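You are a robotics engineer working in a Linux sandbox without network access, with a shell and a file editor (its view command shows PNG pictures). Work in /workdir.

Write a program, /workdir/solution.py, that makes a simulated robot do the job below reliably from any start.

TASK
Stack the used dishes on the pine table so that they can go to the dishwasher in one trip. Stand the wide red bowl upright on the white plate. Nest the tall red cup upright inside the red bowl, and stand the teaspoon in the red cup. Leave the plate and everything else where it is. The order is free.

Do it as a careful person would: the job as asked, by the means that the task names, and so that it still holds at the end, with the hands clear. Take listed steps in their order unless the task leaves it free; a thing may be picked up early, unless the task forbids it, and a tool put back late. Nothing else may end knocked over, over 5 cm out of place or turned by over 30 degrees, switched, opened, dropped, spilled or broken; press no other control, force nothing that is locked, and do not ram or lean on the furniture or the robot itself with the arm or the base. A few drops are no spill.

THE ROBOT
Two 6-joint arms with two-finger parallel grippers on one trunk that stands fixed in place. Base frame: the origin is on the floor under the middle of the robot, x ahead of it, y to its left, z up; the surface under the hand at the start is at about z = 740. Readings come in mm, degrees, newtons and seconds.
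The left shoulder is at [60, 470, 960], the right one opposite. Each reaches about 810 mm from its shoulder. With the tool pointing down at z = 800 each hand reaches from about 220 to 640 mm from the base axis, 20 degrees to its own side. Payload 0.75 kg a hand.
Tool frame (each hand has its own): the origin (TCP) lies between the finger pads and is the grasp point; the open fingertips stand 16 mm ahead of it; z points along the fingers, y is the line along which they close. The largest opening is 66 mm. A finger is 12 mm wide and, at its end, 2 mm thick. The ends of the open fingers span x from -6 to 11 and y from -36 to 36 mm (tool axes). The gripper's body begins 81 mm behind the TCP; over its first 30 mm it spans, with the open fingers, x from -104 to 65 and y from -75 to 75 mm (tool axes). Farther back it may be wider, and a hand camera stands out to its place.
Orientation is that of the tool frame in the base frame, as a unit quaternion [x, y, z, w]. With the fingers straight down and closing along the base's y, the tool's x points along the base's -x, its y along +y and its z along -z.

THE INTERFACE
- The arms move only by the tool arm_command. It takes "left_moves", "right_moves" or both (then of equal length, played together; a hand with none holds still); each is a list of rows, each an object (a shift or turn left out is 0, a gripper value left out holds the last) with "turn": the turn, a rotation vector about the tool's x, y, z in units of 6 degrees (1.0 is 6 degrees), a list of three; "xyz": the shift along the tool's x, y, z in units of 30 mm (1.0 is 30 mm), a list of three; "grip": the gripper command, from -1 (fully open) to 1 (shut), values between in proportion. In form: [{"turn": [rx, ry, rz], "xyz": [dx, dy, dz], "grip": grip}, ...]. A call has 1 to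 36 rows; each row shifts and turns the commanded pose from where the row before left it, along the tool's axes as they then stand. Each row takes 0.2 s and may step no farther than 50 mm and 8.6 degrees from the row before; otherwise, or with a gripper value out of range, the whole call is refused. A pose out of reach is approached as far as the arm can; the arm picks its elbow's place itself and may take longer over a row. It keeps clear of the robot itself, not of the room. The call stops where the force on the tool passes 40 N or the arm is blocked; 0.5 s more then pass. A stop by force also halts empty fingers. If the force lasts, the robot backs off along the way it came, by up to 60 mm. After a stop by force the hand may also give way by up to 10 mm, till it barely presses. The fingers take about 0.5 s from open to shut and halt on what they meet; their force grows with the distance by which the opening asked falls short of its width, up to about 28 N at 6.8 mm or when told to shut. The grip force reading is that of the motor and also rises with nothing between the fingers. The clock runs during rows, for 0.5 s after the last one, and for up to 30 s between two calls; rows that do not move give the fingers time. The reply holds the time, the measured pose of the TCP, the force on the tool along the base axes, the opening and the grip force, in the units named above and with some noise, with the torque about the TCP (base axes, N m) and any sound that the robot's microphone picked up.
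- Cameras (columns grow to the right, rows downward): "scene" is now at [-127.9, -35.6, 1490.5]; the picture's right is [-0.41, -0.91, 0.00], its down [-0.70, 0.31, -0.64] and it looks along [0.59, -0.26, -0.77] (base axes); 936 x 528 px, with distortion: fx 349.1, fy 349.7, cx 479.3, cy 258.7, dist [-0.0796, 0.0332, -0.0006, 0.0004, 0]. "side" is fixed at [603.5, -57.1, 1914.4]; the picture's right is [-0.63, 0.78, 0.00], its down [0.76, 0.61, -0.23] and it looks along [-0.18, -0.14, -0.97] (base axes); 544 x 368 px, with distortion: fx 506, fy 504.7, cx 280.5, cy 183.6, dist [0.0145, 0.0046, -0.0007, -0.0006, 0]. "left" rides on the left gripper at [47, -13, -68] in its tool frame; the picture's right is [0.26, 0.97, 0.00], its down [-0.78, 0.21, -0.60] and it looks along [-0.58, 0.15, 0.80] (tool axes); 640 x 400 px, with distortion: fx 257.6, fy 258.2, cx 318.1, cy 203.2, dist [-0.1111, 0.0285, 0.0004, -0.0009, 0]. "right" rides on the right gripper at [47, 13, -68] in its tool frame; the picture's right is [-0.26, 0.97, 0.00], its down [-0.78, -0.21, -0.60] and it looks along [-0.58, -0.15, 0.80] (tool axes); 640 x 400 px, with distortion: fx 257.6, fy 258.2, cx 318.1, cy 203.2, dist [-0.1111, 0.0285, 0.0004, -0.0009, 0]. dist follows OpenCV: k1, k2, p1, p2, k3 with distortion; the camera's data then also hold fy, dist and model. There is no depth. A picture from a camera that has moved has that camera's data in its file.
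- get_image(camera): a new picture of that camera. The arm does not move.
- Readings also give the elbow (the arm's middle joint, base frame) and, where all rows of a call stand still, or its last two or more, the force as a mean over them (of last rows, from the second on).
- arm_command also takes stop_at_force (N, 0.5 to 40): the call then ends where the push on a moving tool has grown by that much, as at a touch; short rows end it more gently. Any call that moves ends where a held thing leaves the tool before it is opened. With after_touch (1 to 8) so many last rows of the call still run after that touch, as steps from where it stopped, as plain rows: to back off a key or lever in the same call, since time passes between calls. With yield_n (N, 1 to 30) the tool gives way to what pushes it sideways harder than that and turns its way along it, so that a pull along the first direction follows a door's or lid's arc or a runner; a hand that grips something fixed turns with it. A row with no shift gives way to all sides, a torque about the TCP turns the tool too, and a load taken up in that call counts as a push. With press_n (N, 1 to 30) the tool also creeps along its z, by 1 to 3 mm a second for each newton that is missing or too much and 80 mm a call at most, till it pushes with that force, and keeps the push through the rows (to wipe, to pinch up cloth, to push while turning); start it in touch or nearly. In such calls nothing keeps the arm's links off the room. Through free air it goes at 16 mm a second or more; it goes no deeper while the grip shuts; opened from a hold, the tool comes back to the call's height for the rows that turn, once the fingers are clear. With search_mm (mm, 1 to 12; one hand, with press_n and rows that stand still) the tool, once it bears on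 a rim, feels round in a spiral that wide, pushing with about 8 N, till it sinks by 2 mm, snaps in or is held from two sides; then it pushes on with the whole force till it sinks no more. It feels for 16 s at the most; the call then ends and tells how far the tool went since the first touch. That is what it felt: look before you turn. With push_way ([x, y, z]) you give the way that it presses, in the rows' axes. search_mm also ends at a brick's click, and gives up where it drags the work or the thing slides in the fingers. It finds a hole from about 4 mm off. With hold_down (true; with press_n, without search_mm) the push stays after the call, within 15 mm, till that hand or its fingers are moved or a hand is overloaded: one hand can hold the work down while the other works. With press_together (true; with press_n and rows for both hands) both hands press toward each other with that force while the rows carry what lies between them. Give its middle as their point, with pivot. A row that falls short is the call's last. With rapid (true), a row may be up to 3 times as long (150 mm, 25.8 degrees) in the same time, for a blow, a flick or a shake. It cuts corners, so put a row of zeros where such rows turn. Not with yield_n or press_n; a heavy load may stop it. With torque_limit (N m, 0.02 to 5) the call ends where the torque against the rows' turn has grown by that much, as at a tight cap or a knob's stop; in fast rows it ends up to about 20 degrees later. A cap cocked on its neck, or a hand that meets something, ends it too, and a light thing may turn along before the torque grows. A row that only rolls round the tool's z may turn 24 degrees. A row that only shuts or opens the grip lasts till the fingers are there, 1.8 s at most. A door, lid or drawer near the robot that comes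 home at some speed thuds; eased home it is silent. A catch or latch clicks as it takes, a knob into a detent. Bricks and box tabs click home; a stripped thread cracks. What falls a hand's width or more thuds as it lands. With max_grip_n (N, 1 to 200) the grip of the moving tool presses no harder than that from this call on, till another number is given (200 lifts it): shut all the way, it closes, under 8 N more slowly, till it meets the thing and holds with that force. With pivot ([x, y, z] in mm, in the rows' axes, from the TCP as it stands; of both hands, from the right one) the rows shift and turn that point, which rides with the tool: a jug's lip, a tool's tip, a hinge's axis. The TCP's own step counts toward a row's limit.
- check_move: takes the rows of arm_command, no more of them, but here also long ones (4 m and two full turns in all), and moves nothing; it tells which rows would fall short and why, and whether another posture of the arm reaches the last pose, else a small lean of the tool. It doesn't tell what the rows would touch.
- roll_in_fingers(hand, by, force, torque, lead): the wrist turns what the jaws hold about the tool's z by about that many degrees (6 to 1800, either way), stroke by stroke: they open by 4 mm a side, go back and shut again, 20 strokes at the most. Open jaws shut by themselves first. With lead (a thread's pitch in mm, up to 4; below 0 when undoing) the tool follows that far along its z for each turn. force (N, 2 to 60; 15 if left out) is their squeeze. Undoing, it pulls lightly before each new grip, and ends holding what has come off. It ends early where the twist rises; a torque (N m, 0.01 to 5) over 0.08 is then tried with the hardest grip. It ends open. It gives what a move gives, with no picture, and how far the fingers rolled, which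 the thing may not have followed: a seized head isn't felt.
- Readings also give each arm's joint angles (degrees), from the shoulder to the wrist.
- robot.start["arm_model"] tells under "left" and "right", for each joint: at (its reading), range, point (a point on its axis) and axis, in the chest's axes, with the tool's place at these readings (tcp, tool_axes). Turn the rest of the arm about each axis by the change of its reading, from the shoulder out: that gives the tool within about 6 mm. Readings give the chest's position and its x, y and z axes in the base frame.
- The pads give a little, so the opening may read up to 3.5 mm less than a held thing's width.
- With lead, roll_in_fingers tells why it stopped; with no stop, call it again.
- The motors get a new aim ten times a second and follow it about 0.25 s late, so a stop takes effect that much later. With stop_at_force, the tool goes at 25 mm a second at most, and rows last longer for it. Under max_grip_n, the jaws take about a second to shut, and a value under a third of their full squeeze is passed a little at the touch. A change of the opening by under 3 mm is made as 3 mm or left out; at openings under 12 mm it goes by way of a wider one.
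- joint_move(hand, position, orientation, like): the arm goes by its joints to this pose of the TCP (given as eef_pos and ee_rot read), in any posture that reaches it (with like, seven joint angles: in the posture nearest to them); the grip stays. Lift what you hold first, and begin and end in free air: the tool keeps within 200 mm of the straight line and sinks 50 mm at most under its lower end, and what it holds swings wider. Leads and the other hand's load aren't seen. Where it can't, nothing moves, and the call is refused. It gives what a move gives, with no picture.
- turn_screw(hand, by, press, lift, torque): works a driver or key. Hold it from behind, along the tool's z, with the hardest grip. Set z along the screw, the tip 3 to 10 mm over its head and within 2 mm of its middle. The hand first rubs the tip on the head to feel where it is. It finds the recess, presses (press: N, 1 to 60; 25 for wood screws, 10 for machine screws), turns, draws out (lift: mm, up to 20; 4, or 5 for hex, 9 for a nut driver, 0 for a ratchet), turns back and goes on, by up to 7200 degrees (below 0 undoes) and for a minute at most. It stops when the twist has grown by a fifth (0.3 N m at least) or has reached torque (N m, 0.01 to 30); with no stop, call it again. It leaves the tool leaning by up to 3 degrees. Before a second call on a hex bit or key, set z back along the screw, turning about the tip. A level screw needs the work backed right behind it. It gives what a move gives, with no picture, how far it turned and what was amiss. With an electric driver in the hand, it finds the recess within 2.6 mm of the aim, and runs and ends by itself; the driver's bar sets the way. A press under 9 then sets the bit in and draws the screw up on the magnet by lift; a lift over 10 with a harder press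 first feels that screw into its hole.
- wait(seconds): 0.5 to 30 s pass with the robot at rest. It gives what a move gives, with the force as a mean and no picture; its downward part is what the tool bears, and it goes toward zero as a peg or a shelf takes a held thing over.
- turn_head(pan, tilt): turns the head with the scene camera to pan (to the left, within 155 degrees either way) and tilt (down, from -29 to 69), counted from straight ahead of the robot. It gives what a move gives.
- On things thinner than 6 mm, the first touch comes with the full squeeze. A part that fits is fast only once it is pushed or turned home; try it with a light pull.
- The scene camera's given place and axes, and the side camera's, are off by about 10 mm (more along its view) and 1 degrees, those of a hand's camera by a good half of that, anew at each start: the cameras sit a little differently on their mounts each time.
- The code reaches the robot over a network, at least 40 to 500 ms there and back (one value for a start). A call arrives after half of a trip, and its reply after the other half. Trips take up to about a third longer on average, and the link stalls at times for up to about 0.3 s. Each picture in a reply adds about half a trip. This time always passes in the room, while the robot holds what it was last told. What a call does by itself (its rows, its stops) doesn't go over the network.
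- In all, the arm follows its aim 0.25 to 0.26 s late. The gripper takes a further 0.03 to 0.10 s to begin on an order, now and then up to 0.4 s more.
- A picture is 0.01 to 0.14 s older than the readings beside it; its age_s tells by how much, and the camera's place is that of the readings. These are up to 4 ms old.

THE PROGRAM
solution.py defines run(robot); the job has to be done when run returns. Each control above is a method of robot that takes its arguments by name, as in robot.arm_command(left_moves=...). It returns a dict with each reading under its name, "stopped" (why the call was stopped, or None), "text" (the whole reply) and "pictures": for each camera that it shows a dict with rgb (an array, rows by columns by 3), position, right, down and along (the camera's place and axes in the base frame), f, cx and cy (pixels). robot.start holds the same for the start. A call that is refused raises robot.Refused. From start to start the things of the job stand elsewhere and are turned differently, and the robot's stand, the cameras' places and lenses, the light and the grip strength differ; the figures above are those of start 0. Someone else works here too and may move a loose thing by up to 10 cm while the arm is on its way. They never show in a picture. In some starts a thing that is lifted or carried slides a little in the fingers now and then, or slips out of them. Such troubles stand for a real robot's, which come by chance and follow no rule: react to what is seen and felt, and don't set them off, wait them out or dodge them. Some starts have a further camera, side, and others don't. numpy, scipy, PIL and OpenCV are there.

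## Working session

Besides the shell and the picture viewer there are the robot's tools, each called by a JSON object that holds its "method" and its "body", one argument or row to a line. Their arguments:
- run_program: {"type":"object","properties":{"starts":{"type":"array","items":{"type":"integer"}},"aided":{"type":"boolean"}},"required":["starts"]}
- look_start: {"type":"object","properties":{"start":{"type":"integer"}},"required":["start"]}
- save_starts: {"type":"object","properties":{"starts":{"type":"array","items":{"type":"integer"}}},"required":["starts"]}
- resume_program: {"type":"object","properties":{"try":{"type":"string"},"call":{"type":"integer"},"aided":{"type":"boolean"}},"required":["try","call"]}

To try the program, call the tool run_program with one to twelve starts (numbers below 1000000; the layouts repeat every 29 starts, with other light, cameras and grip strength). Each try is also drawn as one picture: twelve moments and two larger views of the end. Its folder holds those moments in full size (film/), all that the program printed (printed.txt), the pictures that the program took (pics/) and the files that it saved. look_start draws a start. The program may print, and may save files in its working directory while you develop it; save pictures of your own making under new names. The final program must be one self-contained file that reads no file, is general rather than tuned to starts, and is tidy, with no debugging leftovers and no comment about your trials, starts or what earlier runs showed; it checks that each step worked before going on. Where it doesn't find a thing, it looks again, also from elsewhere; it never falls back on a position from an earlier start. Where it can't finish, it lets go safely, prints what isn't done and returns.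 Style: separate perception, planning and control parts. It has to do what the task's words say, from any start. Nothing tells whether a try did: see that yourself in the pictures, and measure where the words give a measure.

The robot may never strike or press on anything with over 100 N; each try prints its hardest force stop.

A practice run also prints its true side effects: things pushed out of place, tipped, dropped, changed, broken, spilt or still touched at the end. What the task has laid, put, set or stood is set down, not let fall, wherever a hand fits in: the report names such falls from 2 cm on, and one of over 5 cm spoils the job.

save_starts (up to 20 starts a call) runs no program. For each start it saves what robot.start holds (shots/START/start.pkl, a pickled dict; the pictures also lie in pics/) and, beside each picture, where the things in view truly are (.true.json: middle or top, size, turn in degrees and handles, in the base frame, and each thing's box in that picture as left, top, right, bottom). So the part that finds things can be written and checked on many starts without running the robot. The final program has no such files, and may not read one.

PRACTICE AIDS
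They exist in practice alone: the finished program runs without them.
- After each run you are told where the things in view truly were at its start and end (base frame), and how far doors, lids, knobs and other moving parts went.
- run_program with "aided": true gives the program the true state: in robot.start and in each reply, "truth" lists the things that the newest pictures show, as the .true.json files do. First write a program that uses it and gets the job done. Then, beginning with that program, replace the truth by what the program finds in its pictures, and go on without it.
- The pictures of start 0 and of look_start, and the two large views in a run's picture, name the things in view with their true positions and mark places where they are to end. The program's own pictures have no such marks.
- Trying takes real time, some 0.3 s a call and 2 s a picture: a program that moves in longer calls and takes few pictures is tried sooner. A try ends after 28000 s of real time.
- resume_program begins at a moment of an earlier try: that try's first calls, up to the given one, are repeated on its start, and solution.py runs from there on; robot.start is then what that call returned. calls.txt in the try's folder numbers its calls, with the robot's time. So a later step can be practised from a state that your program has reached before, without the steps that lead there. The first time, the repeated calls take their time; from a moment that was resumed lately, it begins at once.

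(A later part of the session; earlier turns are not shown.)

```bash
cd /workdir && wc -l src/p*.py && cat build.sh && cat src/p1_geometry.py
```

```text
   350 src/p1_geometry.py
   653 src/p2_perception.py
   457 src/p3_planning.py
   179 src/p4_control.py
   477 src/p5_job.py
  2116 total
#!/bin/bash
# ./build.sh        -> dev build (logging);   ./build.sh final -> clean program
cd /workdir
if [ "$1" = final ]; then cat src/p[1-9]_*.py > solution.py; else cat src/p[1-9]_*.py $1 src/dev.py > solution.py; fi
python3 -m py_compile solution.py && wc -l solution.py
"""Stack the dishes: the bowl on the plate, the cup in the bowl, the teaspoon in the cup.

Parts: geometry and models, perception, planning, control, and the job itself.
Units are mm and degrees; poses are 4 x 4 matrices in the base frame.
"""
from dataclasses import dataclass, field, replace
from itertools import product

import cv2
import numpy as np
from scipy.spatial import cKDTree
from scipy.spatial.transform import Rotation

# ======================================================================================
# Geometry and models
# ======================================================================================

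X, Y, Z = np.eye(3)
SIDES = ("left", "right")
TABLE_Z = 740.0
PLATFORM_TOP, PLATFORM_FRONT = 833.0, 192.0  # the slab that the arms stand on
TRUNK_FRONT = 25.0


class Trouble(Exception):
    """A step did not work; the job looks again and tries anew."""


def other_side(side):
    return SIDES[1 - SIDES.index(side)]


def unit(v):
    return v / np.maximum(np.linalg.norm(v, axis=-1, keepdims=True), 1e-9)


def grid(*axes):
    """All combinations of the values on the axes, one to a row."""
    return np.stack(np.meshgrid(*axes, indexing="ij"), -1).reshape(-1, len(axes)).astype(float)


def span(half, step):
    return np.arange(-half, half + step / 2, step)


def shift(offset):
    offset = np.asarray(offset, float)
    pose = np.tile(np.eye(4), offset.shape[:-1] + (1, 1))
    pose[..., :3, 3] = offset
    return pose


def spin(rotvec):
    """The pose that turns by a rotation vector."""
    rotvec = np.asarray(rotvec, float)
    pose = shift(np.zeros(rotvec.shape))
    matrices = Rotation.from_rotvec(np.nan_to_num(rotvec).reshape(-1, 3), degrees=True).as_matrix()
    pose[..., :3, :3] = matrices.reshape(rotvec.shape + (3,))
    return pose


def turn(axis, angle):
    return spin(np.asarray(angle, float)[..., None] * axis)


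def rotvec_of(pose):
    return Rotation.from_matrix(pose[..., :3, :3]).as_rotvec(degrees=True)


def inverse(pose):
    back = shift(np.zeros(pose.shape[:-2] + (3,)))
    back[..., :3, :3] = np.swapaxes(pose[..., :3, :3], -1, -2)
    return back @ shift(-pose[..., :3, 3])


def carry(pose, points):
    """Points (n, 3) given in the frames of the poses, in the base frame."""
    return points @ np.swapaxes(pose[..., :3, :3], -1, -2) + pose[..., None, :3, 3]


def twist_about(point, twist):
    """The motion that turns by twist[:3] about the point and shifts by twist[3:]."""
    return shift(point + twist[3:]) @ spin(twist[:3]) @ shift(-point)


def blend(start, end, parts):
    """Poses on the straight way from one pose to another."""
    parts = np.asarray(parts, float)[:, None]
    poses = start @ spin(parts * rotvec_of(inverse(start) @ end))
    poses[:, :3, 3] = start[:3, 3] + parts * (end[:3, 3] - start[:3, 3])
    return poses


def resample(rows, marks, at):
    """Interpolate the rows, which belong to the marks, at other marks."""
    return np.stack([np.interp(at, marks, column) for column in np.transpose(rows)], -1)


def angle_between(a, b):
    return np.degrees(np.arccos(np.clip(np.sum(unit(a) * unit(b), -1), -1, 1)))


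def upright_to(axis):
    """The least turn that takes z to the axis."""
    return spin(unit(np.cross(Z, axis) + 1e-7 * X) * np.asarray(angle_between(axis, Z))[..., None])


def as_balls(points, radius=0.0):
    return np.concatenate([points, np.broadcast_to(radius, points.shape[:-1])[..., None]], -1)


def circle(radius, height, count):
    a = np.arange(count) * 2 * np.pi / count
    return np.c_[radius * np.cos(a), radius * np.sin(a), np.full(count, float(height))]


@dataclass(frozen=True)
class Shape:
    """A dish as a thin shell of revolution about z, with its foot at z = 0."""

    name: str
    colour: str
    heights: tuple
    radii: tuple
    floor_radius: float
    floor_height: float

    @property
    def height(self):
        return self.heights[-1]

    @property
    def rim(self):
        return self.radii[-1]

    def radius(self, z):
        return np.interp(z, self.heights, self.radii)

    def slope(self, z):
        return (self.radius(z + 1) - self.radius(z - 1)) / 2

    def skin(self, scale=1.0):
        """Points spread over the wall."""
        levels = np.linspace(3, self.height - 1, 6)
        return np.concatenate([circle(self.radius(z) * scale, z, 16) for z in levels])

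    def distance(self, points):
        """Distance from points in the dish's frame to its wall or floor."""
        z, r = points[..., 2], np.hypot(points[..., 0], points[..., 1])
        beyond = np.maximum(np.maximum(z - self.height, -z), 0)
        wall = np.hypot(beyond, r - self.radius(z) + WALL / 2) - WALL / 2
        floor = np.hypot(np.maximum(r - self.floor_radius, 0),
                         np.maximum(np.maximum(z - self.floor_height, -z), 0))
        return np.minimum(wall, floor)


WALL = 2.5
PLATE = Shape("plate", "white", (0, 7, 20), (60, 70, 99.7), 62, 6.5)
BOWL = Shape("bowl", "red", (0, 6, 15, 25, 40, 55, 72, 89),
             (28, 29.7, 31.2, 34.2, 40.3, 46.4, 53.9, 63.1), 26.3, 8)
CUP = Shape("cup", "red", (0, 6, 40, 75, 110, 146), (28.4, 31.5, 32.7, 33.5, 34.3, 35.5), 28.4, 7)
SUPPORT = {BOWL: PLATE, CUP: BOWL}
SEAT = {BOWL: 6.5, CUP: 19.0}  # height of a dish's foot over the foot of its support
PLAY = {BOWL: 20.0, CUP: 10.0}  # how far from the middle of its support a dish may stand


@dataclass
class Dish:
    """A dish, and how sure its pose is: across (mm), in height (mm) and in tilt (degrees)."""

    shape: Shape
    pose: np.ndarray
    doubt: tuple = (30.0, 0.3, 0.1)

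    @property
    def foot(self):
        return self.pose[:3, 3]

    @property
    def tilt(self):
        return angle_between(self.pose[:3, 2], Z)

    def local(self, points):
        return (points - self.foot) @ self.pose[:3, :3]

    def moved_from(self, pose):
        """How far the foot or the rim lies from where it would in another pose."""
        axis = np.array([0 * Z, self.shape.height * Z])
        return np.linalg.norm(carry(self.pose, axis) - carry(pose, axis), axis=1).max()


# The spoon's frame has its origin under the handle's end, x toward its bowl and z up.
# Its cross-sections are: x, half its width, z.
SPOON = np.array([[0, 3.5, 2.5], [10, 4.7, 2], [22, 4.8, 2.3], [50, 3.9, 7.2], [86, 2.4, 13], [96, 4, 11.5],
                  [103, 10, 10.5], [111, 13.6, 10], [119, 14.5, 10], [127, 12.8, 10], [135, 8, 10], [140, 2, 10]])
SPOON_TIP = SPOON[-1] * [1, 0, 1]
SPOON_MIDDLE = np.array([70.0, 0, 0])
SPOON_BALANCE = 79.0  # x of its centre of mass


def spoon_axis(x):
    """Points on the spoon's middle line."""
    return np.stack([x, 0 * x, np.interp(x, SPOON[:, 0], SPOON[:, 2])], -1)


def spoon_points():
    """Points along both edges of the spoon."""
    return np.r_[SPOON, SPOON * [1, -1, 1]]


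# The hand in the tool frame. A finger's cross-sections are: z, least x, greatest x, thickness.
FULL_OPENING = 66.0
FINGER = np.array([[16, -1, 9, 2], [0, -4, 13, 7], [-20, -10, 18, 14], [-40, -21, 27, 24],
                   [-60, -28, 28, 27]], float)
FINGER_OUTLINE = np.array([[-6, 0, -14], [-0.7, 0, 16], [8.9, 0, 16], [8.9, 1.6, 16], [16.3, 11, -14]])
PAD_X = 4.0
PINCH = np.array([PAD_X, 0, 4])  # where the pads hold the spoon
HAND_BALLS = np.array(
    [[0, y, -88, 27] for y in (-58, -30, 0, 30, 58)]
    + [[50, y, -78, 17] for y in (-13, 13)]
    + [[-88, 0, -113, 32], [-50, 0, -115, 25], [0, 0, -125, 38], [0, 0, -165, 40], [0, 0, -200, 42]],
    float)


def finger_points(opening, step=5.0):
    """Points along the edges of both fingers."""
    z = np.arange(16, -61, -step)
    low, high, thick = (np.interp(-z, -FINGER[:, 0], FINGER[:, k]) for k in (1, 2, 3))
    return np.concatenate([np.c_[x, sign * (opening / 2 + y), z]
                           for x in (low, high) for y in (0 * z, thick) for sign in (-1, 1)])


class Kinematics:
    """A six-joint arm with a roll, pitch, roll wrist. All methods take batches."""

    JOINTS = [0, 1, 3, 4, 5, 6]  # the third of the seven readings is a fixed joint
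    LINK_TO_TOOL = turn(Y, 90)

    def __init__(self, model, chest):
        points, axes = np.array(model["point"]), np.array(model["axis"])
        self.shoulder = points[1] + chest
        upper = points[3] - points[1]
        self.upper = np.linalg.norm(upper)
        self.fore = np.linalg.norm(points[5] - points[3])
        self.hand = np.linalg.norm(model["tcp"] - points[5])
        self.sense = np.sign(axes[0][2])
        self.crank = np.degrees(np.arcsin(unit(upper) @ np.cross(axes[1], Z))) - model["at"][1]
        self.low, self.high = np.array(model["range"])[self.JOINTS].T

    def frames(self, q):
        """The frame after each joint, with x along the link, and last the tool's."""
        waist = shift(self.shoulder) @ turn(Z, self.sense * q[..., 0])
        upper = waist @ turn(Y, q[..., 1] + self.crank - 90)
        fore = upper @ shift(self.upper * X) @ turn(Y, q[..., 2] - self.crank)
        rolled = fore @ shift(self.fore * X) @ turn(X, self.sense * q[..., 3])
        pitched = rolled @ turn(Y, q[..., 4])
        hand = pitched @ turn(X, self.sense * q[..., 5])
        return waist, upper, fore, rolled, pitched, hand, hand @ shift(self.hand * X) @ self.LINK_TO_TOOL

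    def forward(self, q):
        return self.frames(q)[-1]

    def links(self, q):
        """Balls that cover the upper arm and the forearm."""
        _, upper, fore, *_ = self.frames(q)
        parts = np.linspace(0.15, 1, 6)[:, None] * X
        return as_balls(np.concatenate([carry(upper, parts * self.upper), carry(fore, parts * self.fore)], -2), 48.0)

    def twists(self, q, point):
        """For each joint, the turn and the shift of the point that one degree gives (6 x 6)."""
        columns = []
        for frame, axis in zip(self.frames(q), (Z * self.sense, Y, Y, X * self.sense, Y, X * self.sense)):
            axis = frame[:3, :3] @ axis
            columns.append(np.r_[axis, np.radians(np.cross(axis, point - frame[:3, 3]))])
        return np.array(columns).T

    def solve(self, pose):
        """Joint angles for a pose of the tool, elbow up and wrist bent down; NaN out of reach."""
        wrist = pose[..., :3, 3] - self.hand * pose[..., :3, 2] - self.shoulder
        reach = np.linalg.norm(wrist, axis=-1)
        reach = np.where((reach < self.upper + self.fore) & (reach > 100), reach, np.nan)
        waist = np.degrees(np.arctan2(wrist[..., 1], wrist[..., 0]))
        lift = np.arccos((self.upper**2 + reach**2 - self.fore**2) / (2 * self.upper * reach))
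        bend = np.arccos((reach**2 - self.upper**2 - self.fore**2) / (2 * self.upper * self.fore))
        shoulder = 90 - np.degrees(np.arcsin(wrist[..., 2] / reach) + lift) - self.crank
        elbow = np.degrees(bend) + self.crank
        rest = turn(Y, 90 - shoulder - elbow) @ turn(Z, -waist) @ pose @ inverse(self.LINK_TO_TOOL)
        pitch = np.degrees(np.arccos(np.clip(rest[..., 0, 0], -1, 1)))
        roll = np.degrees(np.arctan2(rest[..., 1, 0], -rest[..., 2, 0]))
        twist = np.degrees(np.arctan2(rest[..., 0, 1], rest[..., 0, 2]))
        return np.stack([self.sense * waist, shoulder, elbow, self.sense * roll, pitch, self.sense * twist], -1)


@dataclass
class Load:
    """A thing in a hand: a dish's shape, or None for the spoon, and the tool's pose in its frame."""

    side: str
    shape: Shape
    grip: np.ndarray

    def points(self, tool):
        """Points that the thing takes up, for poses of the tool; the spoon may also swing down."""
        if self.shape:
            return carry(tool @ inverse(self.grip), self.shape.skin())
        overhang = SPOON_TIP[0] - 2 * carry(self.grip, PINCH[None])[0, 0]
        plumb = carry(tool, PINCH[None]) - np.linspace(0, 1.2 * max(overhang, 0), 5)[:, None] * Z
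        plumb[..., 2] = np.maximum(plumb[..., 2], TABLE_Z + 40)
        return np.concatenate([carry(tool @ inverse(self.grip), spoon_points()), plumb], -2)


@dataclass
class Scene:
    """What is known to be on the table."""

    dishes: dict = field(default_factory=dict)  # Shape -> Dish
    spoon: np.ndarray = None  # its pose, if it has been found
    clutter: cKDTree = None  # points that fill the other things
    spots: np.ndarray = None  # points on the table, well inside its edge

    def seat(self, shape):
        """Where a dish's foot belongs."""
        return self.dishes[SUPPORT[shape]].foot + SEAT[shape] * Z

    def seated(self, shape):
        """Whether a dish stands upright in the middle of its support."""
        if shape not in self.dishes or SUPPORT[shape] not in self.dishes:
            return False
        dish = self.dishes[shape]
        miss = dish.foot - self.seat(shape)
        return np.hypot(*miss[:2]) < PLAY[shape] and abs(miss[2]) < 9 and dish.tilt < 7

    def rests_in(self, shape, other):
        """Whether one dish is in or over another."""
        return np.hypot(*self.dishes[other].local(self.dishes[shape].foot)[:2]) < other.rim

    def without(self, *shapes):
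        return replace(self, dishes={shape: dish for shape, dish in self.dishes.items() if shape not in shapes})

    def clearance(self, balls):
        """Least distance from balls (..., n, 4) to the platform and the things on the table."""
        points = np.nan_to_num(balls[..., :3])
        gaps = np.hypot(np.maximum(points[..., 0] - PLATFORM_FRONT, 0), np.maximum(points[..., 2] - PLATFORM_TOP, 0))
        for dish in self.dishes.values():
            gaps = np.minimum(gaps, dish.shape.distance(dish.local(points)))
        if self.clutter is not None:
            gaps = np.minimum(gaps, self.clutter.query(points, distance_upper_bound=100)[0])
        return (gaps - balls[..., 3]).min(-1)
```

```bash
cd /workdir && sed -n 1,420p src/p2_perception.py
```

```text
# ======================================================================================
# Perception
# ======================================================================================

def ramp(value, zero, one):
    return np.clip((value - zero) / (one - zero), 0, 1).astype(np.float32)


class View:
    """A picture, its camera, and for each pixel how much it looks like each material."""

    def __init__(self, camera, picture, joints=None):
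        self.camera, self.joints = camera, joints
        self.image = np.asarray(picture["rgb"], np.float32)
        self.size = np.array(self.image.shape[1::-1])
        axes = np.array([picture["right"], picture["down"], picture["along"]]).T
        self.given = shift(picture["position"]) @ spin(Rotation.from_matrix(axes).as_rotvec(degrees=True))
        self.pose = self.given
        self.focus = np.array([picture["f"], picture.get("fy", picture["f"])], float)
        self.centre = np.array([picture["cx"], picture["cy"]], float)
        self.lens = np.array(picture.get("dist", np.zeros(5)), float)
        self.maps = self._materials()
        self.maps["robot"] = self.maps["dark"]

    def _materials(self):
        r, g, b = cv2.GaussianBlur(self.image, (0, 0), 0.7).transpose(2, 0, 1)
        pine = (r > 50) & (g > 0.5 * r) & (g < 0.78 * r) & (b < 0.5 * r)
        level = 110.0
        if pine.sum() > 2000:  # the table top sets the white balance and the exposure
            g = g * 0.65 / np.median(g[pine] / r[pine])
            b = b * 0.34 / np.median(b[pine] / r[pine])
            level = np.median(r[pine])
        green, blue, light = (g + 3) / (r + 4), b / (r + 4), r / level
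        pink = ramp((g - b) / np.maximum(r - b, 1), 0.22, 0.1) * ramp(green, 0.75, 0.6) * ramp(light, 0.7, 1)
        red = np.maximum(ramp(green, 0.56, 0.36), pink) * ramp(r - g, 6, 14)
        steel = np.maximum(ramp(blue, 0.4, 0.7), ramp(light, 0.35, 0.15)) * (1 - red)
        return {
            "red": red,
            "tone": np.dstack([np.log(light + 0.1), 2.5 * np.minimum(blue, 1), steel, red]).astype(np.float32),
            "white": ramp(b / level, 0.55, 0.95) * ramp(blue, 0.55, 0.68) * (1 - red),
            "dark": ramp(light, 0.8, 0.6) * ramp(green, 0.5, 0.6) * ramp(blue, 0.45, 0.6) * ramp(g - np.maximum(r, b), 16, 8),
            "wood": ramp(green, 0.46, 0.54) * ramp(green, 0.9, 0.82) * ramp(blue, 0.7, 0.55) * (1 - red),
        }

    @property
    def eye(self):
        return self.pose[:3, 3]

    def project(self, points):
        return self.pixels((points - self.eye) @ self.pose[:3, :3])

    def pixels(self, points):
        """Pixels of points in the camera's frame; what lies behind it lands far outside."""
        depth = np.maximum(points[..., 2], 1e-3)
        x, y = np.clip(points[..., 0] / depth, -3, 3), np.clip(points[..., 1] / depth, -3, 3)
        k1, k2, p1, p2, k3 = self.lens
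        r2 = np.minimum(x * x + y * y, 4)
        gain = 1 + r2 * (k1 + r2 * (k2 + r2 * k3))
        bent = np.stack([x * gain + 2 * p1 * x * y + p2 * (r2 + 2 * x * x),
                         y * gain + p1 * (r2 + 2 * y * y) + 2 * p2 * x * y], -1)
        return bent * self.focus + self.centre

    def onto_plane(self, pixels, height):
        """Where the rays through the pixels meet a level plane."""
        matrix = np.array([[self.focus[0], 0, self.centre[0]], [0, self.focus[1], self.centre[1]], [0, 0, 1]])
        flat = cv2.undistortPoints(np.asarray(pixels, float).reshape(-1, 1, 2), matrix, self.lens)[:, 0]
        rays = np.c_[flat, np.ones(len(flat))] @ self.pose[:3, :3].T
        return self.eye + rays * ((height - self.eye[2]) / np.minimum(rays[:, 2:], -1e-3))

    def shows(self, pixels, border=3):
        return ((pixels > border) & (pixels < self.size - 1 - border)).all(-1)

    def mark_robot(self, balls, solids=()):
        """Note which pixels the robot may cover, given as balls and as the corners of convex solids."""
        mask = np.zeros(self.image.shape[:2], np.uint8)
        depths = (balls[:, :3] - self.eye) @ self.pose[:3, 2]
        for pixel, depth, radius in zip(self.project(balls[:, :3]), depths, balls[:, 3]):
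            if depth > 1.5 * radius:
                cv2.circle(mask, tuple(pixel.astype(int)), int(self.focus[0] * radius / depth), 1, -1)
        for corners in solids:
            cv2.fillConvexPoly(mask, cv2.convexHull(self.project(corners).astype(np.int32)), 1)
        self.maps["robot"] = np.maximum(self.maps["dark"], cv2.dilate(mask, np.ones((5, 5))))

    def silhouette(self, dish, grow=0):
        """Mask of the pixels that a dish covers."""
        mask = np.zeros(self.image.shape[:2], np.uint8)
        rings = [self.project(carry(dish.pose, circle(r + grow, z, 32)))
                 for z, r in zip(dish.shape.heights, dish.shape.radii)]
        for pair in zip(rings, rings[1:]):
            cv2.fillConvexPoly(mask, cv2.convexHull(np.round(np.concatenate(pair)).astype(np.int32)), 1)
        return mask


def sample(layer, pixels):
    """Bilinear look-up at pixels of any shape; zero outside the picture."""
    flat = pixels.reshape(-1, 2).astype(np.float32)
    padded = np.zeros((-(-max(len(flat), 1) // 1024) * 1024, 2), np.float32)
    padded[:len(flat)] = flat
    values = cv2.remap(layer, padded.reshape(-1, 1024, 2), None, cv2.INTER_LINEAR)
    return values.reshape((len(padded),) + layer.shape[2:])[:len(flat)].reshape(pixels.shape[:-1] + layer.shape[2:])


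def climb(score, start, steps, rounds=3):
    """Maximise score(rows of parameters) on ever finer grids round the start."""
    best, steps = np.array(start, float), np.array(steps, float)
    offsets = grid(*[span(2, 1)] * len(best))
    offsets = offsets[np.argsort(np.abs(offsets).sum(1), kind="stable")]
    for _ in range(rounds):
        trials = best + offsets * steps
        scores = score(trials)
        best, steps = trials[np.argmax(scores)], steps / 2
    return best, scores.max()


def find_mount(view, tool, opening):
    """How far a hand camera sits from its given place, in its own axes, judged by the fingertips."""
    parts = np.linspace(0.1, 0.9, 12)[:, None]
    points, tangents = [], []
    for sign, k in product((1, -1), (0, 1, 3)):
        a, b = (FINGER_OUTLINE[k:k + 2] + opening / 2 * Y) * [1, sign, 1]
        points.append(a + parts * (b - a))
        tangents.append(0 * parts + 0.1 * sign * unit(b - a))
    points, tangents = np.concatenate(points), np.concatenate(tangents)
    seen, ahead = (carry(inverse(view.given) @ tool, p) for p in (points, points + tangents))
    normals = unit(view.pixels(ahead) - view.pixels(seen))[:, ::-1] * [1, -1]

    def contrast(blur):
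        shade = np.log(cv2.GaussianBlur(view.image[..., 0], (0, 0), blur) + 10)

        def score(shifts):
            pixels = view.pixels(seen - shifts[:, None])
            outer, inner = (sample(shade, pixels + sign * 1.5 * blur * normals) for sign in (1, -1))
            return np.tanh((outer - inner) / 0.8).mean(-1)
        return score

    shifts = grid(span(14, 2), span(14, 2), span(22, 2))
    return climb(contrast(1.0), shifts[np.argmax(contrast(2.2)(shifts))], [1, 1, 1], 4)


# ---- Dishes: a coarse search by colour, then a fit of their outlines -----------------

def hidden(shape, eye, points, hollow=False):
    """Which points a dish hides from the eye, all in the dish's frame."""
    way = points[:, None] + unit(eye - points)[:, None] * (1.5 + 260 * np.linspace(0, 1, 40) ** 2)[:, None]
    level = (way[..., 2] > 0) & (way[..., 2] < shape.height)
    outside = np.hypot(way[..., 0], way[..., 1]) - shape.radius(way[..., 2])
    within = (level & (outside < -0.7)).any(1)
    return within & (level & (outside > -WALL)).any(1) if hollow else within


def outline(shape, eye):
    """Points on a dish's outline and inner floor edge, their tangents, and which are of the floor."""
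    points = [circle(shape.rim, shape.height, 90)]
    if shape.colour == "white":
        return points[0], np.cross(Z, points[0]), np.zeros(90, bool)
    points.append(circle(shape.radii[0], 0, 44))
    tangents = [np.cross(Z, ring) for ring in points]
    z = np.arange(2.0, shape.height - 1, 4)
    cosine = (shape.radius(z) + shape.slope(z) * (eye[2] - z)) / max(np.hypot(*eye[:2]), 1e-3)
    z, cosine = z[np.abs(cosine) < 0.97], cosine[np.abs(cosine) < 0.97]
    for sign in (-1, 1):
        a = np.arctan2(eye[1], eye[0]) + sign * np.arccos(cosine)
        points.append(np.c_[shape.radius(z) * np.cos(a), shape.radius(z) * np.sin(a), z])
        tangents.append(np.c_[shape.slope(z) * np.cos(a), shape.slope(z) * np.sin(a), np.ones(len(z))])
    points, tangents = np.concatenate(points), np.concatenate(tangents)
    keep = ~hidden(shape, eye, points)
    for behind in (8, 25, 90):  # an edge in front of the same dish has too little contrast
        keep &= ~hidden(shape, eye, points + behind * unit(points - eye))
    floor = circle(shape.floor_radius, shape.floor_height, 44)
    floor = floor[~hidden(shape, eye, floor, hollow=True)]
    return (np.r_[points[keep], floor], np.r_[tangents[keep], np.cross(Z, floor)],
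            np.arange(keep.sum() + len(floor)) >= keep.sum())


@dataclass
class Edges:
    """Outline points of a dish, with the edge pixels and normals that were found for them."""

    points: np.ndarray
    pixels: np.ndarray
    normals: np.ndarray
    expected: int  # how many outline points were in clear view


def find_edges(view, dish, others, reach):
    """Look for a dish's edges up to reach pixels to both sides of where they should be.

    Most are steps in colour. The floor's edge, and edges in front of a dish of the same colour,
    are only steps in brightness, and are looked for once the dish is nearly in place.
    """
    points, tangents, floor = outline(dish.shape, dish.local(view.eye))
    world = carry(dish.pose, points)
    twins = np.zeros(view.image.shape[:2], np.float32)
    keep = view.shows(view.project(world))
    for other in others:
        if other.shape is not PLATE:
            keep &= ~hidden(other.shape, other.local(view.eye), other.local(world), hollow=True)
        if other.shape.colour == dish.shape.colour:
            twins = np.maximum(twins, view.silhouette(other, 2))
    faint = floor | (sample(twins, view.project(world)) > 0.5)
    keep &= ~faint | (reach < 4)
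    points, tangents, floor, faint = points[keep], tangents[keep], floor[keep], faint[keep]
    pixels = view.project(world[keep])
    along = unit(view.project(carry(dish.pose, points + 0.1 * unit(tangents))) - pixels)
    normals = along[:, ::-1] * [1, -1]
    outward = view.project(carry(dish.pose, points * [1.01, 1.01, 1])) - pixels
    normals *= np.sign(np.sum(normals * outward, 1))[:, None]

    offsets = span(reach + 2.5, 0.5)
    line = pixels[:, None] + normals[:, None] * offsets[:, None]
    colours, member, dark = (sample(layer, line) for layer in
                             (view.image, view.maps[dish.shape.colour], view.maps["dark"]))
    shade = np.log(colours[..., 0] + 8)
    brighter = np.tanh((shade[:, 8:-2] - shade[:, 2:-8]) / 0.4)
    step = np.select([floor[:, None], faint[:, None]],
                     [brighter, np.abs(brighter) * member[:, 10:] * member[:, :-10]], member[:, :-10] - member[:, 10:])
    best = np.argmax(step - 0.2 * np.abs(offsets[5:-5]) / reach, 1)
    rows, window = np.arange(len(points))[:, None], best[:, None] + np.arange(11)
    near = colours[rows, window]
    profile = np.einsum("ijk,ik->ij", near, near[:, -2:].mean(1) - near[:, :2].mean(1))
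    weights = np.maximum(np.diff(profile), 0) ** 2
    offset = offsets[best + 5] + weights @ span(2.25, 0.5) / (weights.sum(1) + 1e-9)
    found = pixels + normals * offset[:, None]
    good = (step[rows[:, 0], best] > 0.5) & view.shows(found)
    good &= faint | (dark[rows, window].max(1) < 0.5) & (sample(twins, found) < 0.5)
    clear = ~faint & (sample(view.maps["robot"], line).max(1) < 0.5)
    if dish.shape is PLATE:  # its edge does not show against glare or a pale floor
        clear &= member[:, -1] < 0.3
    return Edges(points[good], found[good], normals[good], int(np.sum(good | clear)))


def evidence(view, shape, others, blur=0.0):
    """Per pixel: 1 where it has the dish's colour, 0 where something may hide it, else -1."""
    layer = 2 * view.maps[shape.colour] - 1
    layer = np.where(layer < 0, layer * (1 - view.maps["robot"]), layer)
    if shape is PLATE:
        layer *= 1 - view.maps["red"]
    for other in others:
        if other.shape.colour == shape.colour:
            layer *= 1 - view.silhouette(other, 2)
    return cv2.GaussianBlur(layer, (0, 0), blur) if blur else layer


def likeness(view, layer, shape, poses):
    """How well a dish in each of the poses agrees with the evidence; 1 is a full match."""
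    def mean(values, points, judge=lambda v: v):
        seen = carry(inverse(view.pose) @ poses, points)
        return judge(sample(values, view.pixels(seen))).mean(-1)

    def strict(v):
        return np.where(v < 0, 2.5 * v, v)

    if shape is not PLATE:
        return mean(layer, shape.skin(0.93), strict)
    face = np.r_[circle(0.93 * shape.rim, shape.height, 32), circle(0.6 * shape.rim, shape.floor_height, 12)]
    halo = circle(1.15 * shape.rim, shape.height, 32)
    return np.minimum(mean(layer, face, strict), 2 * mean(view.maps["wood"], halo)) \
        - 0.5 * mean(view.maps["white"], halo)


class Rig:
    """Estimates where the hands and the cameras truly are, from pictures of the dishes.

    The state holds the scene camera's twist, and for each arm its joint offsets, the shift
    of its base and the twist of its camera on the mount. It is refined with every good look.
    """

    ARM_SPREAD = [1, 0.8, 1, 2.5, 2.5, 4] + [4] * 3 + [0.6] * 3 + [7] * 3
    SPREAD = np.array([1.2] * 3 + [14] * 3 + ARM_SPREAD * 2)
    VIEW_SPREAD = {"scene": [0.05] * 3 + [0.7] * 3, "left": [0.3] * 3 + [1.5] * 3, "right": [0.3] * 3 + [1.5] * 3}

    def __init__(self, kinematics):
        self.kinematics = kinematics
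        self.state = np.zeros(len(self.SPREAD))
        self.information = np.diag(1 / self.SPREAD**2)

    @staticmethod
    def _slots(side):
        first = 6 + 15 * SIDES.index(side)
        return slice(first, first + 6), slice(first + 6, first + 9), slice(first + 9, first + 15)

    def hand_pose(self, side, joints):
        offsets, base, _ = self._slots(side)
        return shift(self.state[base]) @ self.kinematics[side].forward(joints + self.state[offsets])

    def joints_for(self, side, pose):
        offsets, base, _ = self._slots(side)
        return self.kinematics[side].solve(shift(-self.state[base]) @ pose) - self.state[offsets]

    def learn_mount(self, side, displacement):
        """Take in a direct measurement of a hand camera's shift, given in the camera's axes."""
        rows = np.zeros((3, len(self.state)))
        rows[:, self._slots(side)[2]] = np.c_[[[0, 1.6, 0], [-1.6, 0, 0], [0, 0, 0]], np.eye(3)]
        self.information = self.information + rows.T @ rows
        self.state = self.state + np.linalg.solve(self.information, rows.T @ (displacement - rows @ self.state))

    def place(self, view, state=None):
        """Set a view's camera pose. Returns how its twist depends on the state."""
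        state = self.state if state is None else state
        pose, slopes, mount = view.given, np.zeros((6, len(state))), slice(0, 6)
        if view.camera in SIDES:
            arm = self.kinematics[view.camera]
            offsets, base, mount = self._slots(view.camera)
            pose = shift(state[base]) @ arm.forward(view.joints + state[offsets]) \
                @ inverse(arm.forward(view.joints)) @ pose
            slopes[:, offsets] = arm.twists(view.joints + state[offsets], pose[:3, 3])
            slopes[3:, base] = np.eye(3)
        view.pose = pose @ shift(state[mount][3:]) @ spin(state[mount][:3])
        slopes[:, mount] = np.kron(np.eye(2), pose[:3, :3])
        return slopes

    def aim(self, view, dishes):
        """The turn of a not yet calibrated camera that brings the dishes onto their colours."""
        self.place(view)
        layers = [evidence(view, dish.shape, [], 2.0) for dish in dishes]

        def score(turns):
            back = shift(view.eye) @ spin(-turns) @ shift(-view.eye)
            return sum(likeness(view, layer, dish.shape, back @ dish.pose) for dish, layer in zip(dishes, layers))

        turns = grid(*[span(12, 2)] * 3)
        return climb(score, turns[np.argmax(score(turns) - 0.01 * np.linalg.norm(turns, axis=1))], [1] * 3, 2)[0]

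    def fit(self, views, dishes, learn=False, turns=None, reaches=(9, 5, 3, 2, 2)):
        """Fit cameras and dishes to the outlines in all views at once.

        Returns the dishes and, for each, the count of outline points that match and the
        count of those that should.
        """
        known = len(self.state)
        first_dish = known + 6 * len(views)
        spread = np.concatenate([self.VIEW_SPREAD[view.camera] for view in views]
                                + [np.array(dish.doubt)[[2, 2, 2, 0, 0, 1]] for dish in dishes])
        prior = np.diag(np.r_[np.zeros(known), 1 / spread**2])
        prior[:known, :known] = self.information
        mean = np.r_[self.state, np.zeros(len(spread))]
        guess = mean.copy()
        for i, view_turn in enumerate(turns or []):
            guess[known + 6 * i:known + 6 * i + 3] = view_turn

        def arrange():
            slopes = []
            for i, view in enumerate(views):
                own = slice(known + 6 * i, known + 6 * i + 6)
                slopes.append(np.zeros((6, len(guess))))
                slopes[i][:, :known], slopes[i][:, own] = self.place(view, guess[:known]), np.eye(6)
                view.pose = twist_about(view.eye, guess[own]) @ view.pose
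            return slopes, [replace(dish, pose=twist_about(dish.foot, twist) @ dish.pose)
                            for dish, twist in zip(dishes, guess[first_dish:].reshape(-1, 6))]

        slopes, fitted = arrange()
        for reach in reaches:
            matches = {(i, j): find_edges(view, dish, fitted[:j] + fitted[j + 1:], reach)
                       for (i, view), (j, dish) in product(enumerate(views), enumerate(fitted))}
            for _ in range(3):
                normal, pull = prior.copy(), prior @ (mean - guess)
                counts = np.zeros((len(dishes), 2))
                for (i, j), edges in matches.items():
                    world = carry(fitted[j].pose, edges.points)
                    pixels = views[i].project(world)
                    error = np.sum((pixels - edges.pixels) * edges.normals, 1)
                    gain = np.stack([np.sum((views[i].project(world + 0.1 * axis) - pixels) * edges.normals, 1)
                                     for axis in (X, Y, Z)], 1) / 0.1
                    rows = -np.c_[np.radians(np.cross(world - views[i].eye, gain)), gain] @ slopes[i]
                    rows[:, first_dish + 6 * j:first_dish + 6 * j + 6] = \
                        np.c_[np.radians(np.cross(world - fitted[j].foot, gain)), gain]
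                    noise = np.hypot(0.15 * reach, 0.4 * np.linalg.norm(gain, axis=1))
                    weight = 0.25 / (noise**2 + error**2 / 4)
                    normal += rows.T @ (rows * weight[:, None])
                    pull -= rows.T @ (error * weight)
                    counts[j] += np.sum(np.abs(error) < 3 * noise), edges.expected
                guess = guess + np.linalg.solve(normal, pull)
                slopes, fitted = arrange()

        surprise = (guess - mean) @ prior @ (guess - mean)
        if learn and counts[:, 0].sum() > 0.75 * counts[:, 1].sum() and surprise < 60:
            self.state = guess[:known]
            self.information = np.linalg.inv(np.linalg.inv(normal)[:known, :known])
        return fitted, counts


def resting(shape, pose):
    """A guess at a dish that is in no hand; on the table its height and tilt are sure."""
    if pose[2, 3] < TABLE_Z + 3 and angle_between(pose[:3, 2], Z) < 4:
        return Dish(shape, shift([*pose[:2, 3], TABLE_Z]))
    return Dish(shape, pose, (30, 5, 5))


def guess_dish(views, shape, found):
    """The likeliest place of an upright dish by its colour: on its support, or anywhere on the table."""
    poses = shift(grid(np.arange(200, 900, 10), span(650, 10), [TABLE_Z]))
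    bonus = np.zeros(len(poses))
    support = found.get(SUPPORT.get(shape))
    if support is not None:
        apart = np.linalg.norm(poses[:, :3, 3] - support.foot, axis=1) > support.shape.rim + shape.radii[0] - 10
        seats = shift(support.foot + grid(span(30, 6), span(30, 6), [SEAT[shape]]))
        poses, bonus = np.r_[poses[apart], seats], np.r_[bonus[apart], np.full(len(seats), 0.05)]
    scores = bonus + sum(likeness(view, evidence(view, shape, found.values()), shape, poses) for view in views)
    return resting(shape, poses[np.argmax(scores)]) if scores.max() > 0.3 else None


def tumbled_guesses(views, shape, others):
    """A few likely poses of a dish that may lean or lie in any way."""
    layers = [evidence(view, shape, others) for view in views]

    def poses(rows):
        """From the place of the middle and the turn about x and y."""
        return shift(rows[:, :3]) @ spin(np.c_[rows[:, 3:], 0 * rows[:, 0]]) @ shift(-shape.height / 2 * Z)

    def score(rows):
        trials = poses(rows)
        sunk = np.maximum(TABLE_Z - carry(trials, shape.skin())[..., 2].min(1), 0)
        return sum(likeness(view, layer, shape, trials) for view, layer in zip(views, layers)) - 0.02 * sunk

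    middles = grid(np.arange(200, 900, 16), span(650, 16), TABLE_Z + np.arange(35, 260, 16))
    red = sum(sample(evidence(view, shape, [], 2.0), view.project(middles)) for view in views)
    middles = middles[np.argsort(-red)[:min(np.sum(red > max(0.6 * red.max(), 0.5)), 700)]]
    if not len(middles):
        return []
    tilts = grid(span(110, 22), span(110, 22))
```

```bash
cd /workdir && sed -n 420,660p src/p2_perception.py
```

```text
    tilts = grid(span(110, 22), span(110, 22))
    trials = [np.c_[middles, np.tile(tilt, (len(middles), 1))] for tilt in tilts[np.linalg.norm(tilts, axis=1) < 115]]
    rows = np.array([rows[np.argmax(score(rows))] for rows in trials])
    guesses = []
    for row in rows[np.argsort(-score(rows))]:
        if len(guesses) < 4 and all(angle_between(poses(row[None])[0, :3, 2], guess.pose[:3, 2]) > 40 for guess in guesses):
            guesses.append(Dish(shape, poses(climb(score, row, [6, 6, 6, 7, 7], 2)[0][None])[0], (15, 15, 15)))
    return guesses


def confirmed(rig, views, guesses, learn=False):
    """The guessed dishes whose outlines fit, and by how many points the matches outweigh the misses."""
    fitted, counts = rig.fit(views, list(guesses), learn) if guesses else ([], [])
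    good = [(dish, 3 * matched - expected) for dish, (matched, expected) in zip(fitted, counts)
            if matched > max(0.6 * expected, 15)]
    return {dish.shape: dish for dish, _ in good}, {dish.shape: weight for dish, weight in good}


def find_dishes(rig, views, last, held=None, needed=()):
    """The dishes that the views show, given where they were and which one is in a hand.

    Each is tried where it should be, then where its colour points, and if it is needed in any other pose.
    """
    expected = {shape: resting(shape, dish.pose) for shape, dish in last.items()}
    if held:
        expected[held.shape] = held
    found, _ = confirmed(rig, views, expected.values(), True)

    guesses = {held.shape: held, **found} if held else dict(found)
    for shape in (PLATE, BOWL, CUP):
        guess = guesses.get(shape) or guess_dish(views, shape, guesses)
        if guess is not None:
            guesses[shape] = guess
    if len(guesses) > len(found):
        unmoved = [expected[shape] if shape in found else guess for shape, guess in guesses.items()]
        found.update(confirmed(rig, views, unmoved, not found)[0])

    for shape in [shape for shape in (BOWL, CUP) if shape in needed and shape not in found]:
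        others = list(found.values())
        options = tumbled_guesses(views, shape, others) + ([expected[shape]] if shape in expected else [])
        fits = [confirmed(rig, views, others + [option]) for option in options]
        dishes, _ = max(fits, key=lambda fit: fit[1].get(shape, 0), default=({}, {}))
        if shape in dishes:
            found[shape] = dishes[shape]
    return {shape: dish if held and shape is held.shape else replace(dish, pose=shift(dish.foot) @ upright_to(dish.pose[:3, 2]))
            for shape, dish in found.items()}


# ---- The table and the other things on it --------------------------------------------

FLOOR_PLAN = grid(np.arange(170, 1000, 10), span(800, 10), [TABLE_Z]).reshape(83, -1, 3)


def witnesses(views, points, dishes):
    """For each point: how many views show bare wood behind it, and how many something unknown."""
    votes = np.zeros((2,) + points.shape[:-1])
    for view in views:
        known = np.max([view.maps["robot"], view.maps["red"]] + [view.silhouette(dish, 8) for dish in dishes], 0)
        pixels = view.project(points)
        wood = sample(view.maps["wood"], pixels) > 0.5
        votes += wood, ~wood & (sample(known, pixels) < 0.3) & view.shows(pixels)
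    return votes


def find_table(wood, unknown):
    """For each cell of the floor plan, how far it lies inside the table's edge."""
    bare = cv2.morphologyEx(((wood >= 3) & (wood > 2 * unknown)).astype(np.uint8), cv2.MORPH_OPEN, np.ones((5, 5)))
    outlines, _ = cv2.findContours(bare, cv2.RETR_EXTERNAL, cv2.CHAIN_APPROX_SIMPLE)
    if not outlines:
        raise Trouble("the table is not in view")
    table = cv2.fillConvexPoly(0 * bare, cv2.convexHull(max(outlines, key=cv2.contourArea)), 1)
    return 10 * cv2.distanceTransform(np.pad(table, 1), cv2.DIST_L2, 5)[1:-1, 1:-1]


def find_clutter(views, table, dishes):
    """Points that fill the other things on the table: what two views show and none sees through."""
    cells = FLOOR_PLAN + np.arange(20, 121, 10)[:, None, None, None] * Z
    wood, unknown = witnesses(views, cells, dishes)
    filled = ((wood == 0) & (unknown >= 2) & (table > 0)).astype(np.uint8)
    filled = np.array([cv2.morphologyEx(level, cv2.MORPH_OPEN, np.ones((3, 3))) for level in filled])
    filled[2:] = np.cumprod(filled[2:], 0)  # nothing floats
    return cKDTree(cells[filled > 0]) if filled.any() else None


# ---- The spoon: a thin steel thing that differs from the even ground on both sides ---

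def spoon_likeness(view, poses, margin):
    """How well a spoon in each of the poses agrees with a view; margin (mm) is the slack allowed."""
    x = np.r_[2:96:6, 100:139:4]
    half, z = resample(SPOON[:, 1:], SPOON[:, 0], x).T
    seen = inverse(view.pose) @ poses
    centres = carry(seen, np.c_[x, 0 * x, z])
    pixels = view.pixels(centres)
    along = unit(pixels[..., -1:, :] - pixels[..., :1, :])
    across = along[..., ::-1] * [1, -1]
    scale = view.focus[0] / np.maximum(centres[..., 2:], 1)
    width = np.abs(np.sum((view.pixels(carry(seen, np.c_[x, half, z])) - pixels) * across, -1, keepdims=True))
    width = np.maximum(width, 0.3 * half[:, None] * scale)

    def tone(at):
        return sample(view.maps["tone"], at)

    def gap(a, b):
        return np.tanh(np.hypot(a[..., 0] - b[..., 0], a[..., 1] - b[..., 1]))

    def ground(edge, outward, scale):
        """The tone just outside an edge, and how even the ground is there."""
        near, far = (tone(edge + outward * ((margin + 3 * k) * scale + 1.5 * (k + 1))) for k in (0, 1))
        return near, ramp(gap(near, far), 0.9, 0.25)

    (left, left_even), (right, right_even) = (ground(pixels + sign * width * across, sign * across, scale) for sign in (-1, 1))
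    inner = [tone(pixels + sign * 0.6 * width * across) for sign in (-1, 1)]
    on_grey = left[..., 2] * right[..., 2]  # there it also counts where it mirrors a red dish
    sides = sum((a[..., 2] + on_grey * a[..., 3]) * np.minimum(gap(a, left), gap(a, right)) for a in inner) / 2
    sides *= np.minimum(left_even, right_even)
    tips, tip_scale, outward = pixels[..., [0, -1], :], scale[..., [0, -1], :], along * [[-1], [1]]
    beyond, even = ground(tips + 2 * tip_scale * outward, outward, tip_scale)
    ends = tone(tips)[..., 2] * gap(tone(tips), beyond) * even
    weights = np.concatenate([view.shows(pixels, 6), 1.5 * view.shows(tips, 6)], -1)
    return np.sum(np.concatenate([sides, ends], -1) * weights, -1) / np.maximum(weights.sum(-1), 0.7 * len(x))


def lying_spoon(rows, plate=None):
    """Poses of a spoon at rest, from the place of its middle and its heading; where it meets the plate, it lies on top."""
    rows = np.asarray(rows, float)
    pose = shift(rows * [1, 1, 0] + TABLE_Z * Z) @ turn(Z, rows[..., 2])
    if plate is not None:
        x, pitches = np.arange(0, SPOON_TIP[0] + 1, 5), span(16, 2)
        half, z = resample(SPOON[:, 1:], SPOON[:, 0], x).T
        along, underside = x - SPOON_MIDDLE[0], z - np.where(x > 100, 0.69 * half, 2)
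        out = np.linalg.norm((carry(pose, along[:, None] * X) - plate.foot)[..., :2], axis=-1)
        ground = np.interp(out, [PLATE.floor_radius, PLATE.rim, PLATE.rim + 1], [PLATE.floor_height, PLATE.height, 0])
        lifts = np.stack([(ground - underside + np.radians(pitch) * along).max(-1) for pitch in pitches], -1)
        lowest = np.argmin(lifts - np.radians(pitches) * (SPOON_BALANCE - SPOON_MIDDLE[0]), -1)
        pose = pose @ shift(np.take_along_axis(lifts, lowest[..., None], -1) * Z) @ turn(Y, pitches[lowest])
    return pose @ shift(-SPOON_MIDDLE)


def lying_likeness(view, poses, plate, margin):
    """The likeness of a spoon at rest; unlike the table's edge, it has wood or the plate on both sides."""
    flanks = np.array([carry(poses, SPOON * [1, sign, 0] + 12 * sign * Y) for sign in (-1, 1)])
    on_plate = np.linalg.norm((flanks - plate.foot)[..., :2], axis=-1) < PLATE.rim
    pixels = view.project(flanks)
    ground = np.where(on_plate, sample(view.maps["white"], pixels), sample(view.maps["wood"], pixels))
    return spoon_likeness(view, poses, margin) * ramp(ground.mean(-1).min(0), 0.1, 0.35)


def refine_spoon(views, pose, plate, reach):
    """The best pose of a spoon that lies within reach (mm, degrees) of the given one, and its likeness."""
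    def score(margin):
        def judge(rows):
            poses = lying_spoon(rows, plate)
            return sum(lying_likeness(view, poses, plate, margin) for view in views)
        return judge

    row = np.r_[carry(pose, SPOON_MIDDLE[None])[0, :2], np.degrees(np.arctan2(pose[1, 0], pose[0, 0]))]
    changes = grid(*[span(reach, 3)] * 3)
    row = row + changes[np.argmax(score(3.0)(row + changes) - 0.004 * np.linalg.norm(changes, axis=1))]
    for margin, step in ((2.0, 1.5), (0.7, 1.0)):
        row, value = climb(score(margin), row, [step] * 3, 2)
    return lying_spoon(row, plate), value


def turned_round(pose):
    return pose @ shift(2 * SPOON_MIDDLE) @ turn(Z, 180)


def odd_spots(view, table, plate):
    """Places that may be the spoon's bowl: grey spots on the table in reach, and dim ones on the plate."""
    cells = cv2.resize(FLOOR_PLAN, None, fx=2.5, fy=2.5) + 10 * Z
    in_reach = (cells[..., 0] > PLATFORM_FRONT) & (np.hypot(cells[..., 0], np.abs(cells[..., 1]) - 250) < 850)
    on_table = cv2.resize(cv2.dilate(table, np.ones((5, 5))), None, fx=2.5, fy=2.5) > 0
    on_plate = np.linalg.norm((cells - plate.foot)[..., :2], axis=-1) < PLATE.rim
    pixels = view.project(cells + 8 * Z * on_plate[..., None])
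    tone, wood, white = (sample(view.maps[name], pixels) for name in ("tone", "wood", "white"))
    spots = []
    for layer, ground, region, count in ((tone[..., 2], wood, on_table & in_reach, 15), (-white, white, on_plate, 5)):
        spot = cv2.GaussianBlur(layer, (0, 0), 2) - cv2.GaussianBlur(layer, (0, 0), 6)
        spot *= (spot == cv2.dilate(spot, np.ones((9, 9)))) & (cv2.blur(ground, (25, 25)) > 0.3) & region
        spots += list(cells.reshape(-1, 3)[np.argsort(-spot, axis=None)[:count]])
    return np.array(spots)


def find_spoon(views, table, plate, refuted=()):
    """The pose of the lying spoon and its likeness, trying it in every direction from every odd spot.

    Refuted poses, where a close look showed no spoon, count for less.
    """
    def trust(poses):
        points = carry(poses, spoon_points())
        near = [np.linalg.norm(points - carry(pose, spoon_points()), axis=-1).max(-1) < 30 for pose in refuted]
        return (points[..., 0].mean(-1) > PLATFORM_FRONT) * 0.7 ** sum(near)

    spots = np.concatenate([odd_spots(view, table, plate) for view in views]) * [1, 1, 0]
    poses = lying_spoon(spots[:, None] + np.c_[circle(-48, 0, 120)[:, :2], np.arange(0, 360, 3)], plate)
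    scores = [trust(poses) * lying_likeness(view, poses, plate, 5.0) for view in views]
    guesses = {(k, np.argmax(score[k])) for score in (*scores, sum(scores)) for k in np.argsort(-score.max(1))[:3]}
    fits = sorted((refine_spoon(views, poses[guess], plate, 9) for guess in sorted(guesses)), key=lambda fit: -fit[1])
    fits += [refine_spoon(views, turned_round(pose), plate, 12) for pose, _ in fits[:3]]
    return max(((pose, trust(pose) * score) for pose, score in fits), key=lambda found: found[1])


def find_held_spoon(views, tool, grip):
    """How the tool holds the spoon, which may have swung and slid between the pads, and its likeness."""
    along = inverse(grip)[:3, 0]
    across = unit(np.cross(along, Y))

    def held(rows):
        """From its turns in and out of the pads' plane, and its shifts along, across and out of it."""
        return shift(PINCH) @ spin(rows[:, :2] @ [Y, across]) @ shift(rows[:, 2:] @ [along, across, Y] - PINCH) @ inverse(grip)

    def score(margin):
        return lambda rows: sum(spoon_likeness(view, tool @ held(rows), margin) for view in views) \
            - np.abs(rows) @ [0.005, 0.015, 0.008, 0.006, 0.015]

    trials = grid(span(24, 3), span(6, 3), span(15, 5), span(12, 3), [0])
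    fits = [climb(score(1.5), row, [1, 1, 2, 1.5, 1], 2) for row in trials[np.argsort(-score(3.0)(trials))[:3]]]
    row, value = max(fits, key=lambda fit: fit[1])
    return inverse(held(row[None])[0]), value


def floor_cover(view, cup):
    """How much of the cup's dark floor is covered; a spoon there mirrors the bright wall. None if hidden."""
    floor = grid(span(CUP.floor_radius, 2), span(CUP.floor_radius, 2), [CUP.floor_height])
    floor = floor[np.hypot(*floor[:, :2].T) < CUP.floor_radius - 5]
    eye = cup.local(view.eye)
    at_mouth = floor + (eye - floor) * (CUP.height - CUP.floor_height) / (eye[2] - CUP.floor_height)
    in_sight = np.hypot(*at_mouth[:, :2].T) < CUP.rim - 6
    if in_sight.mean() < 0.6:
        return None
    red = sample(view.image[..., 0], view.project(carry(cup.pose, floor[in_sight])))
    return np.mean(red > 1.6 * np.percentile(red, 25) + 8)
```

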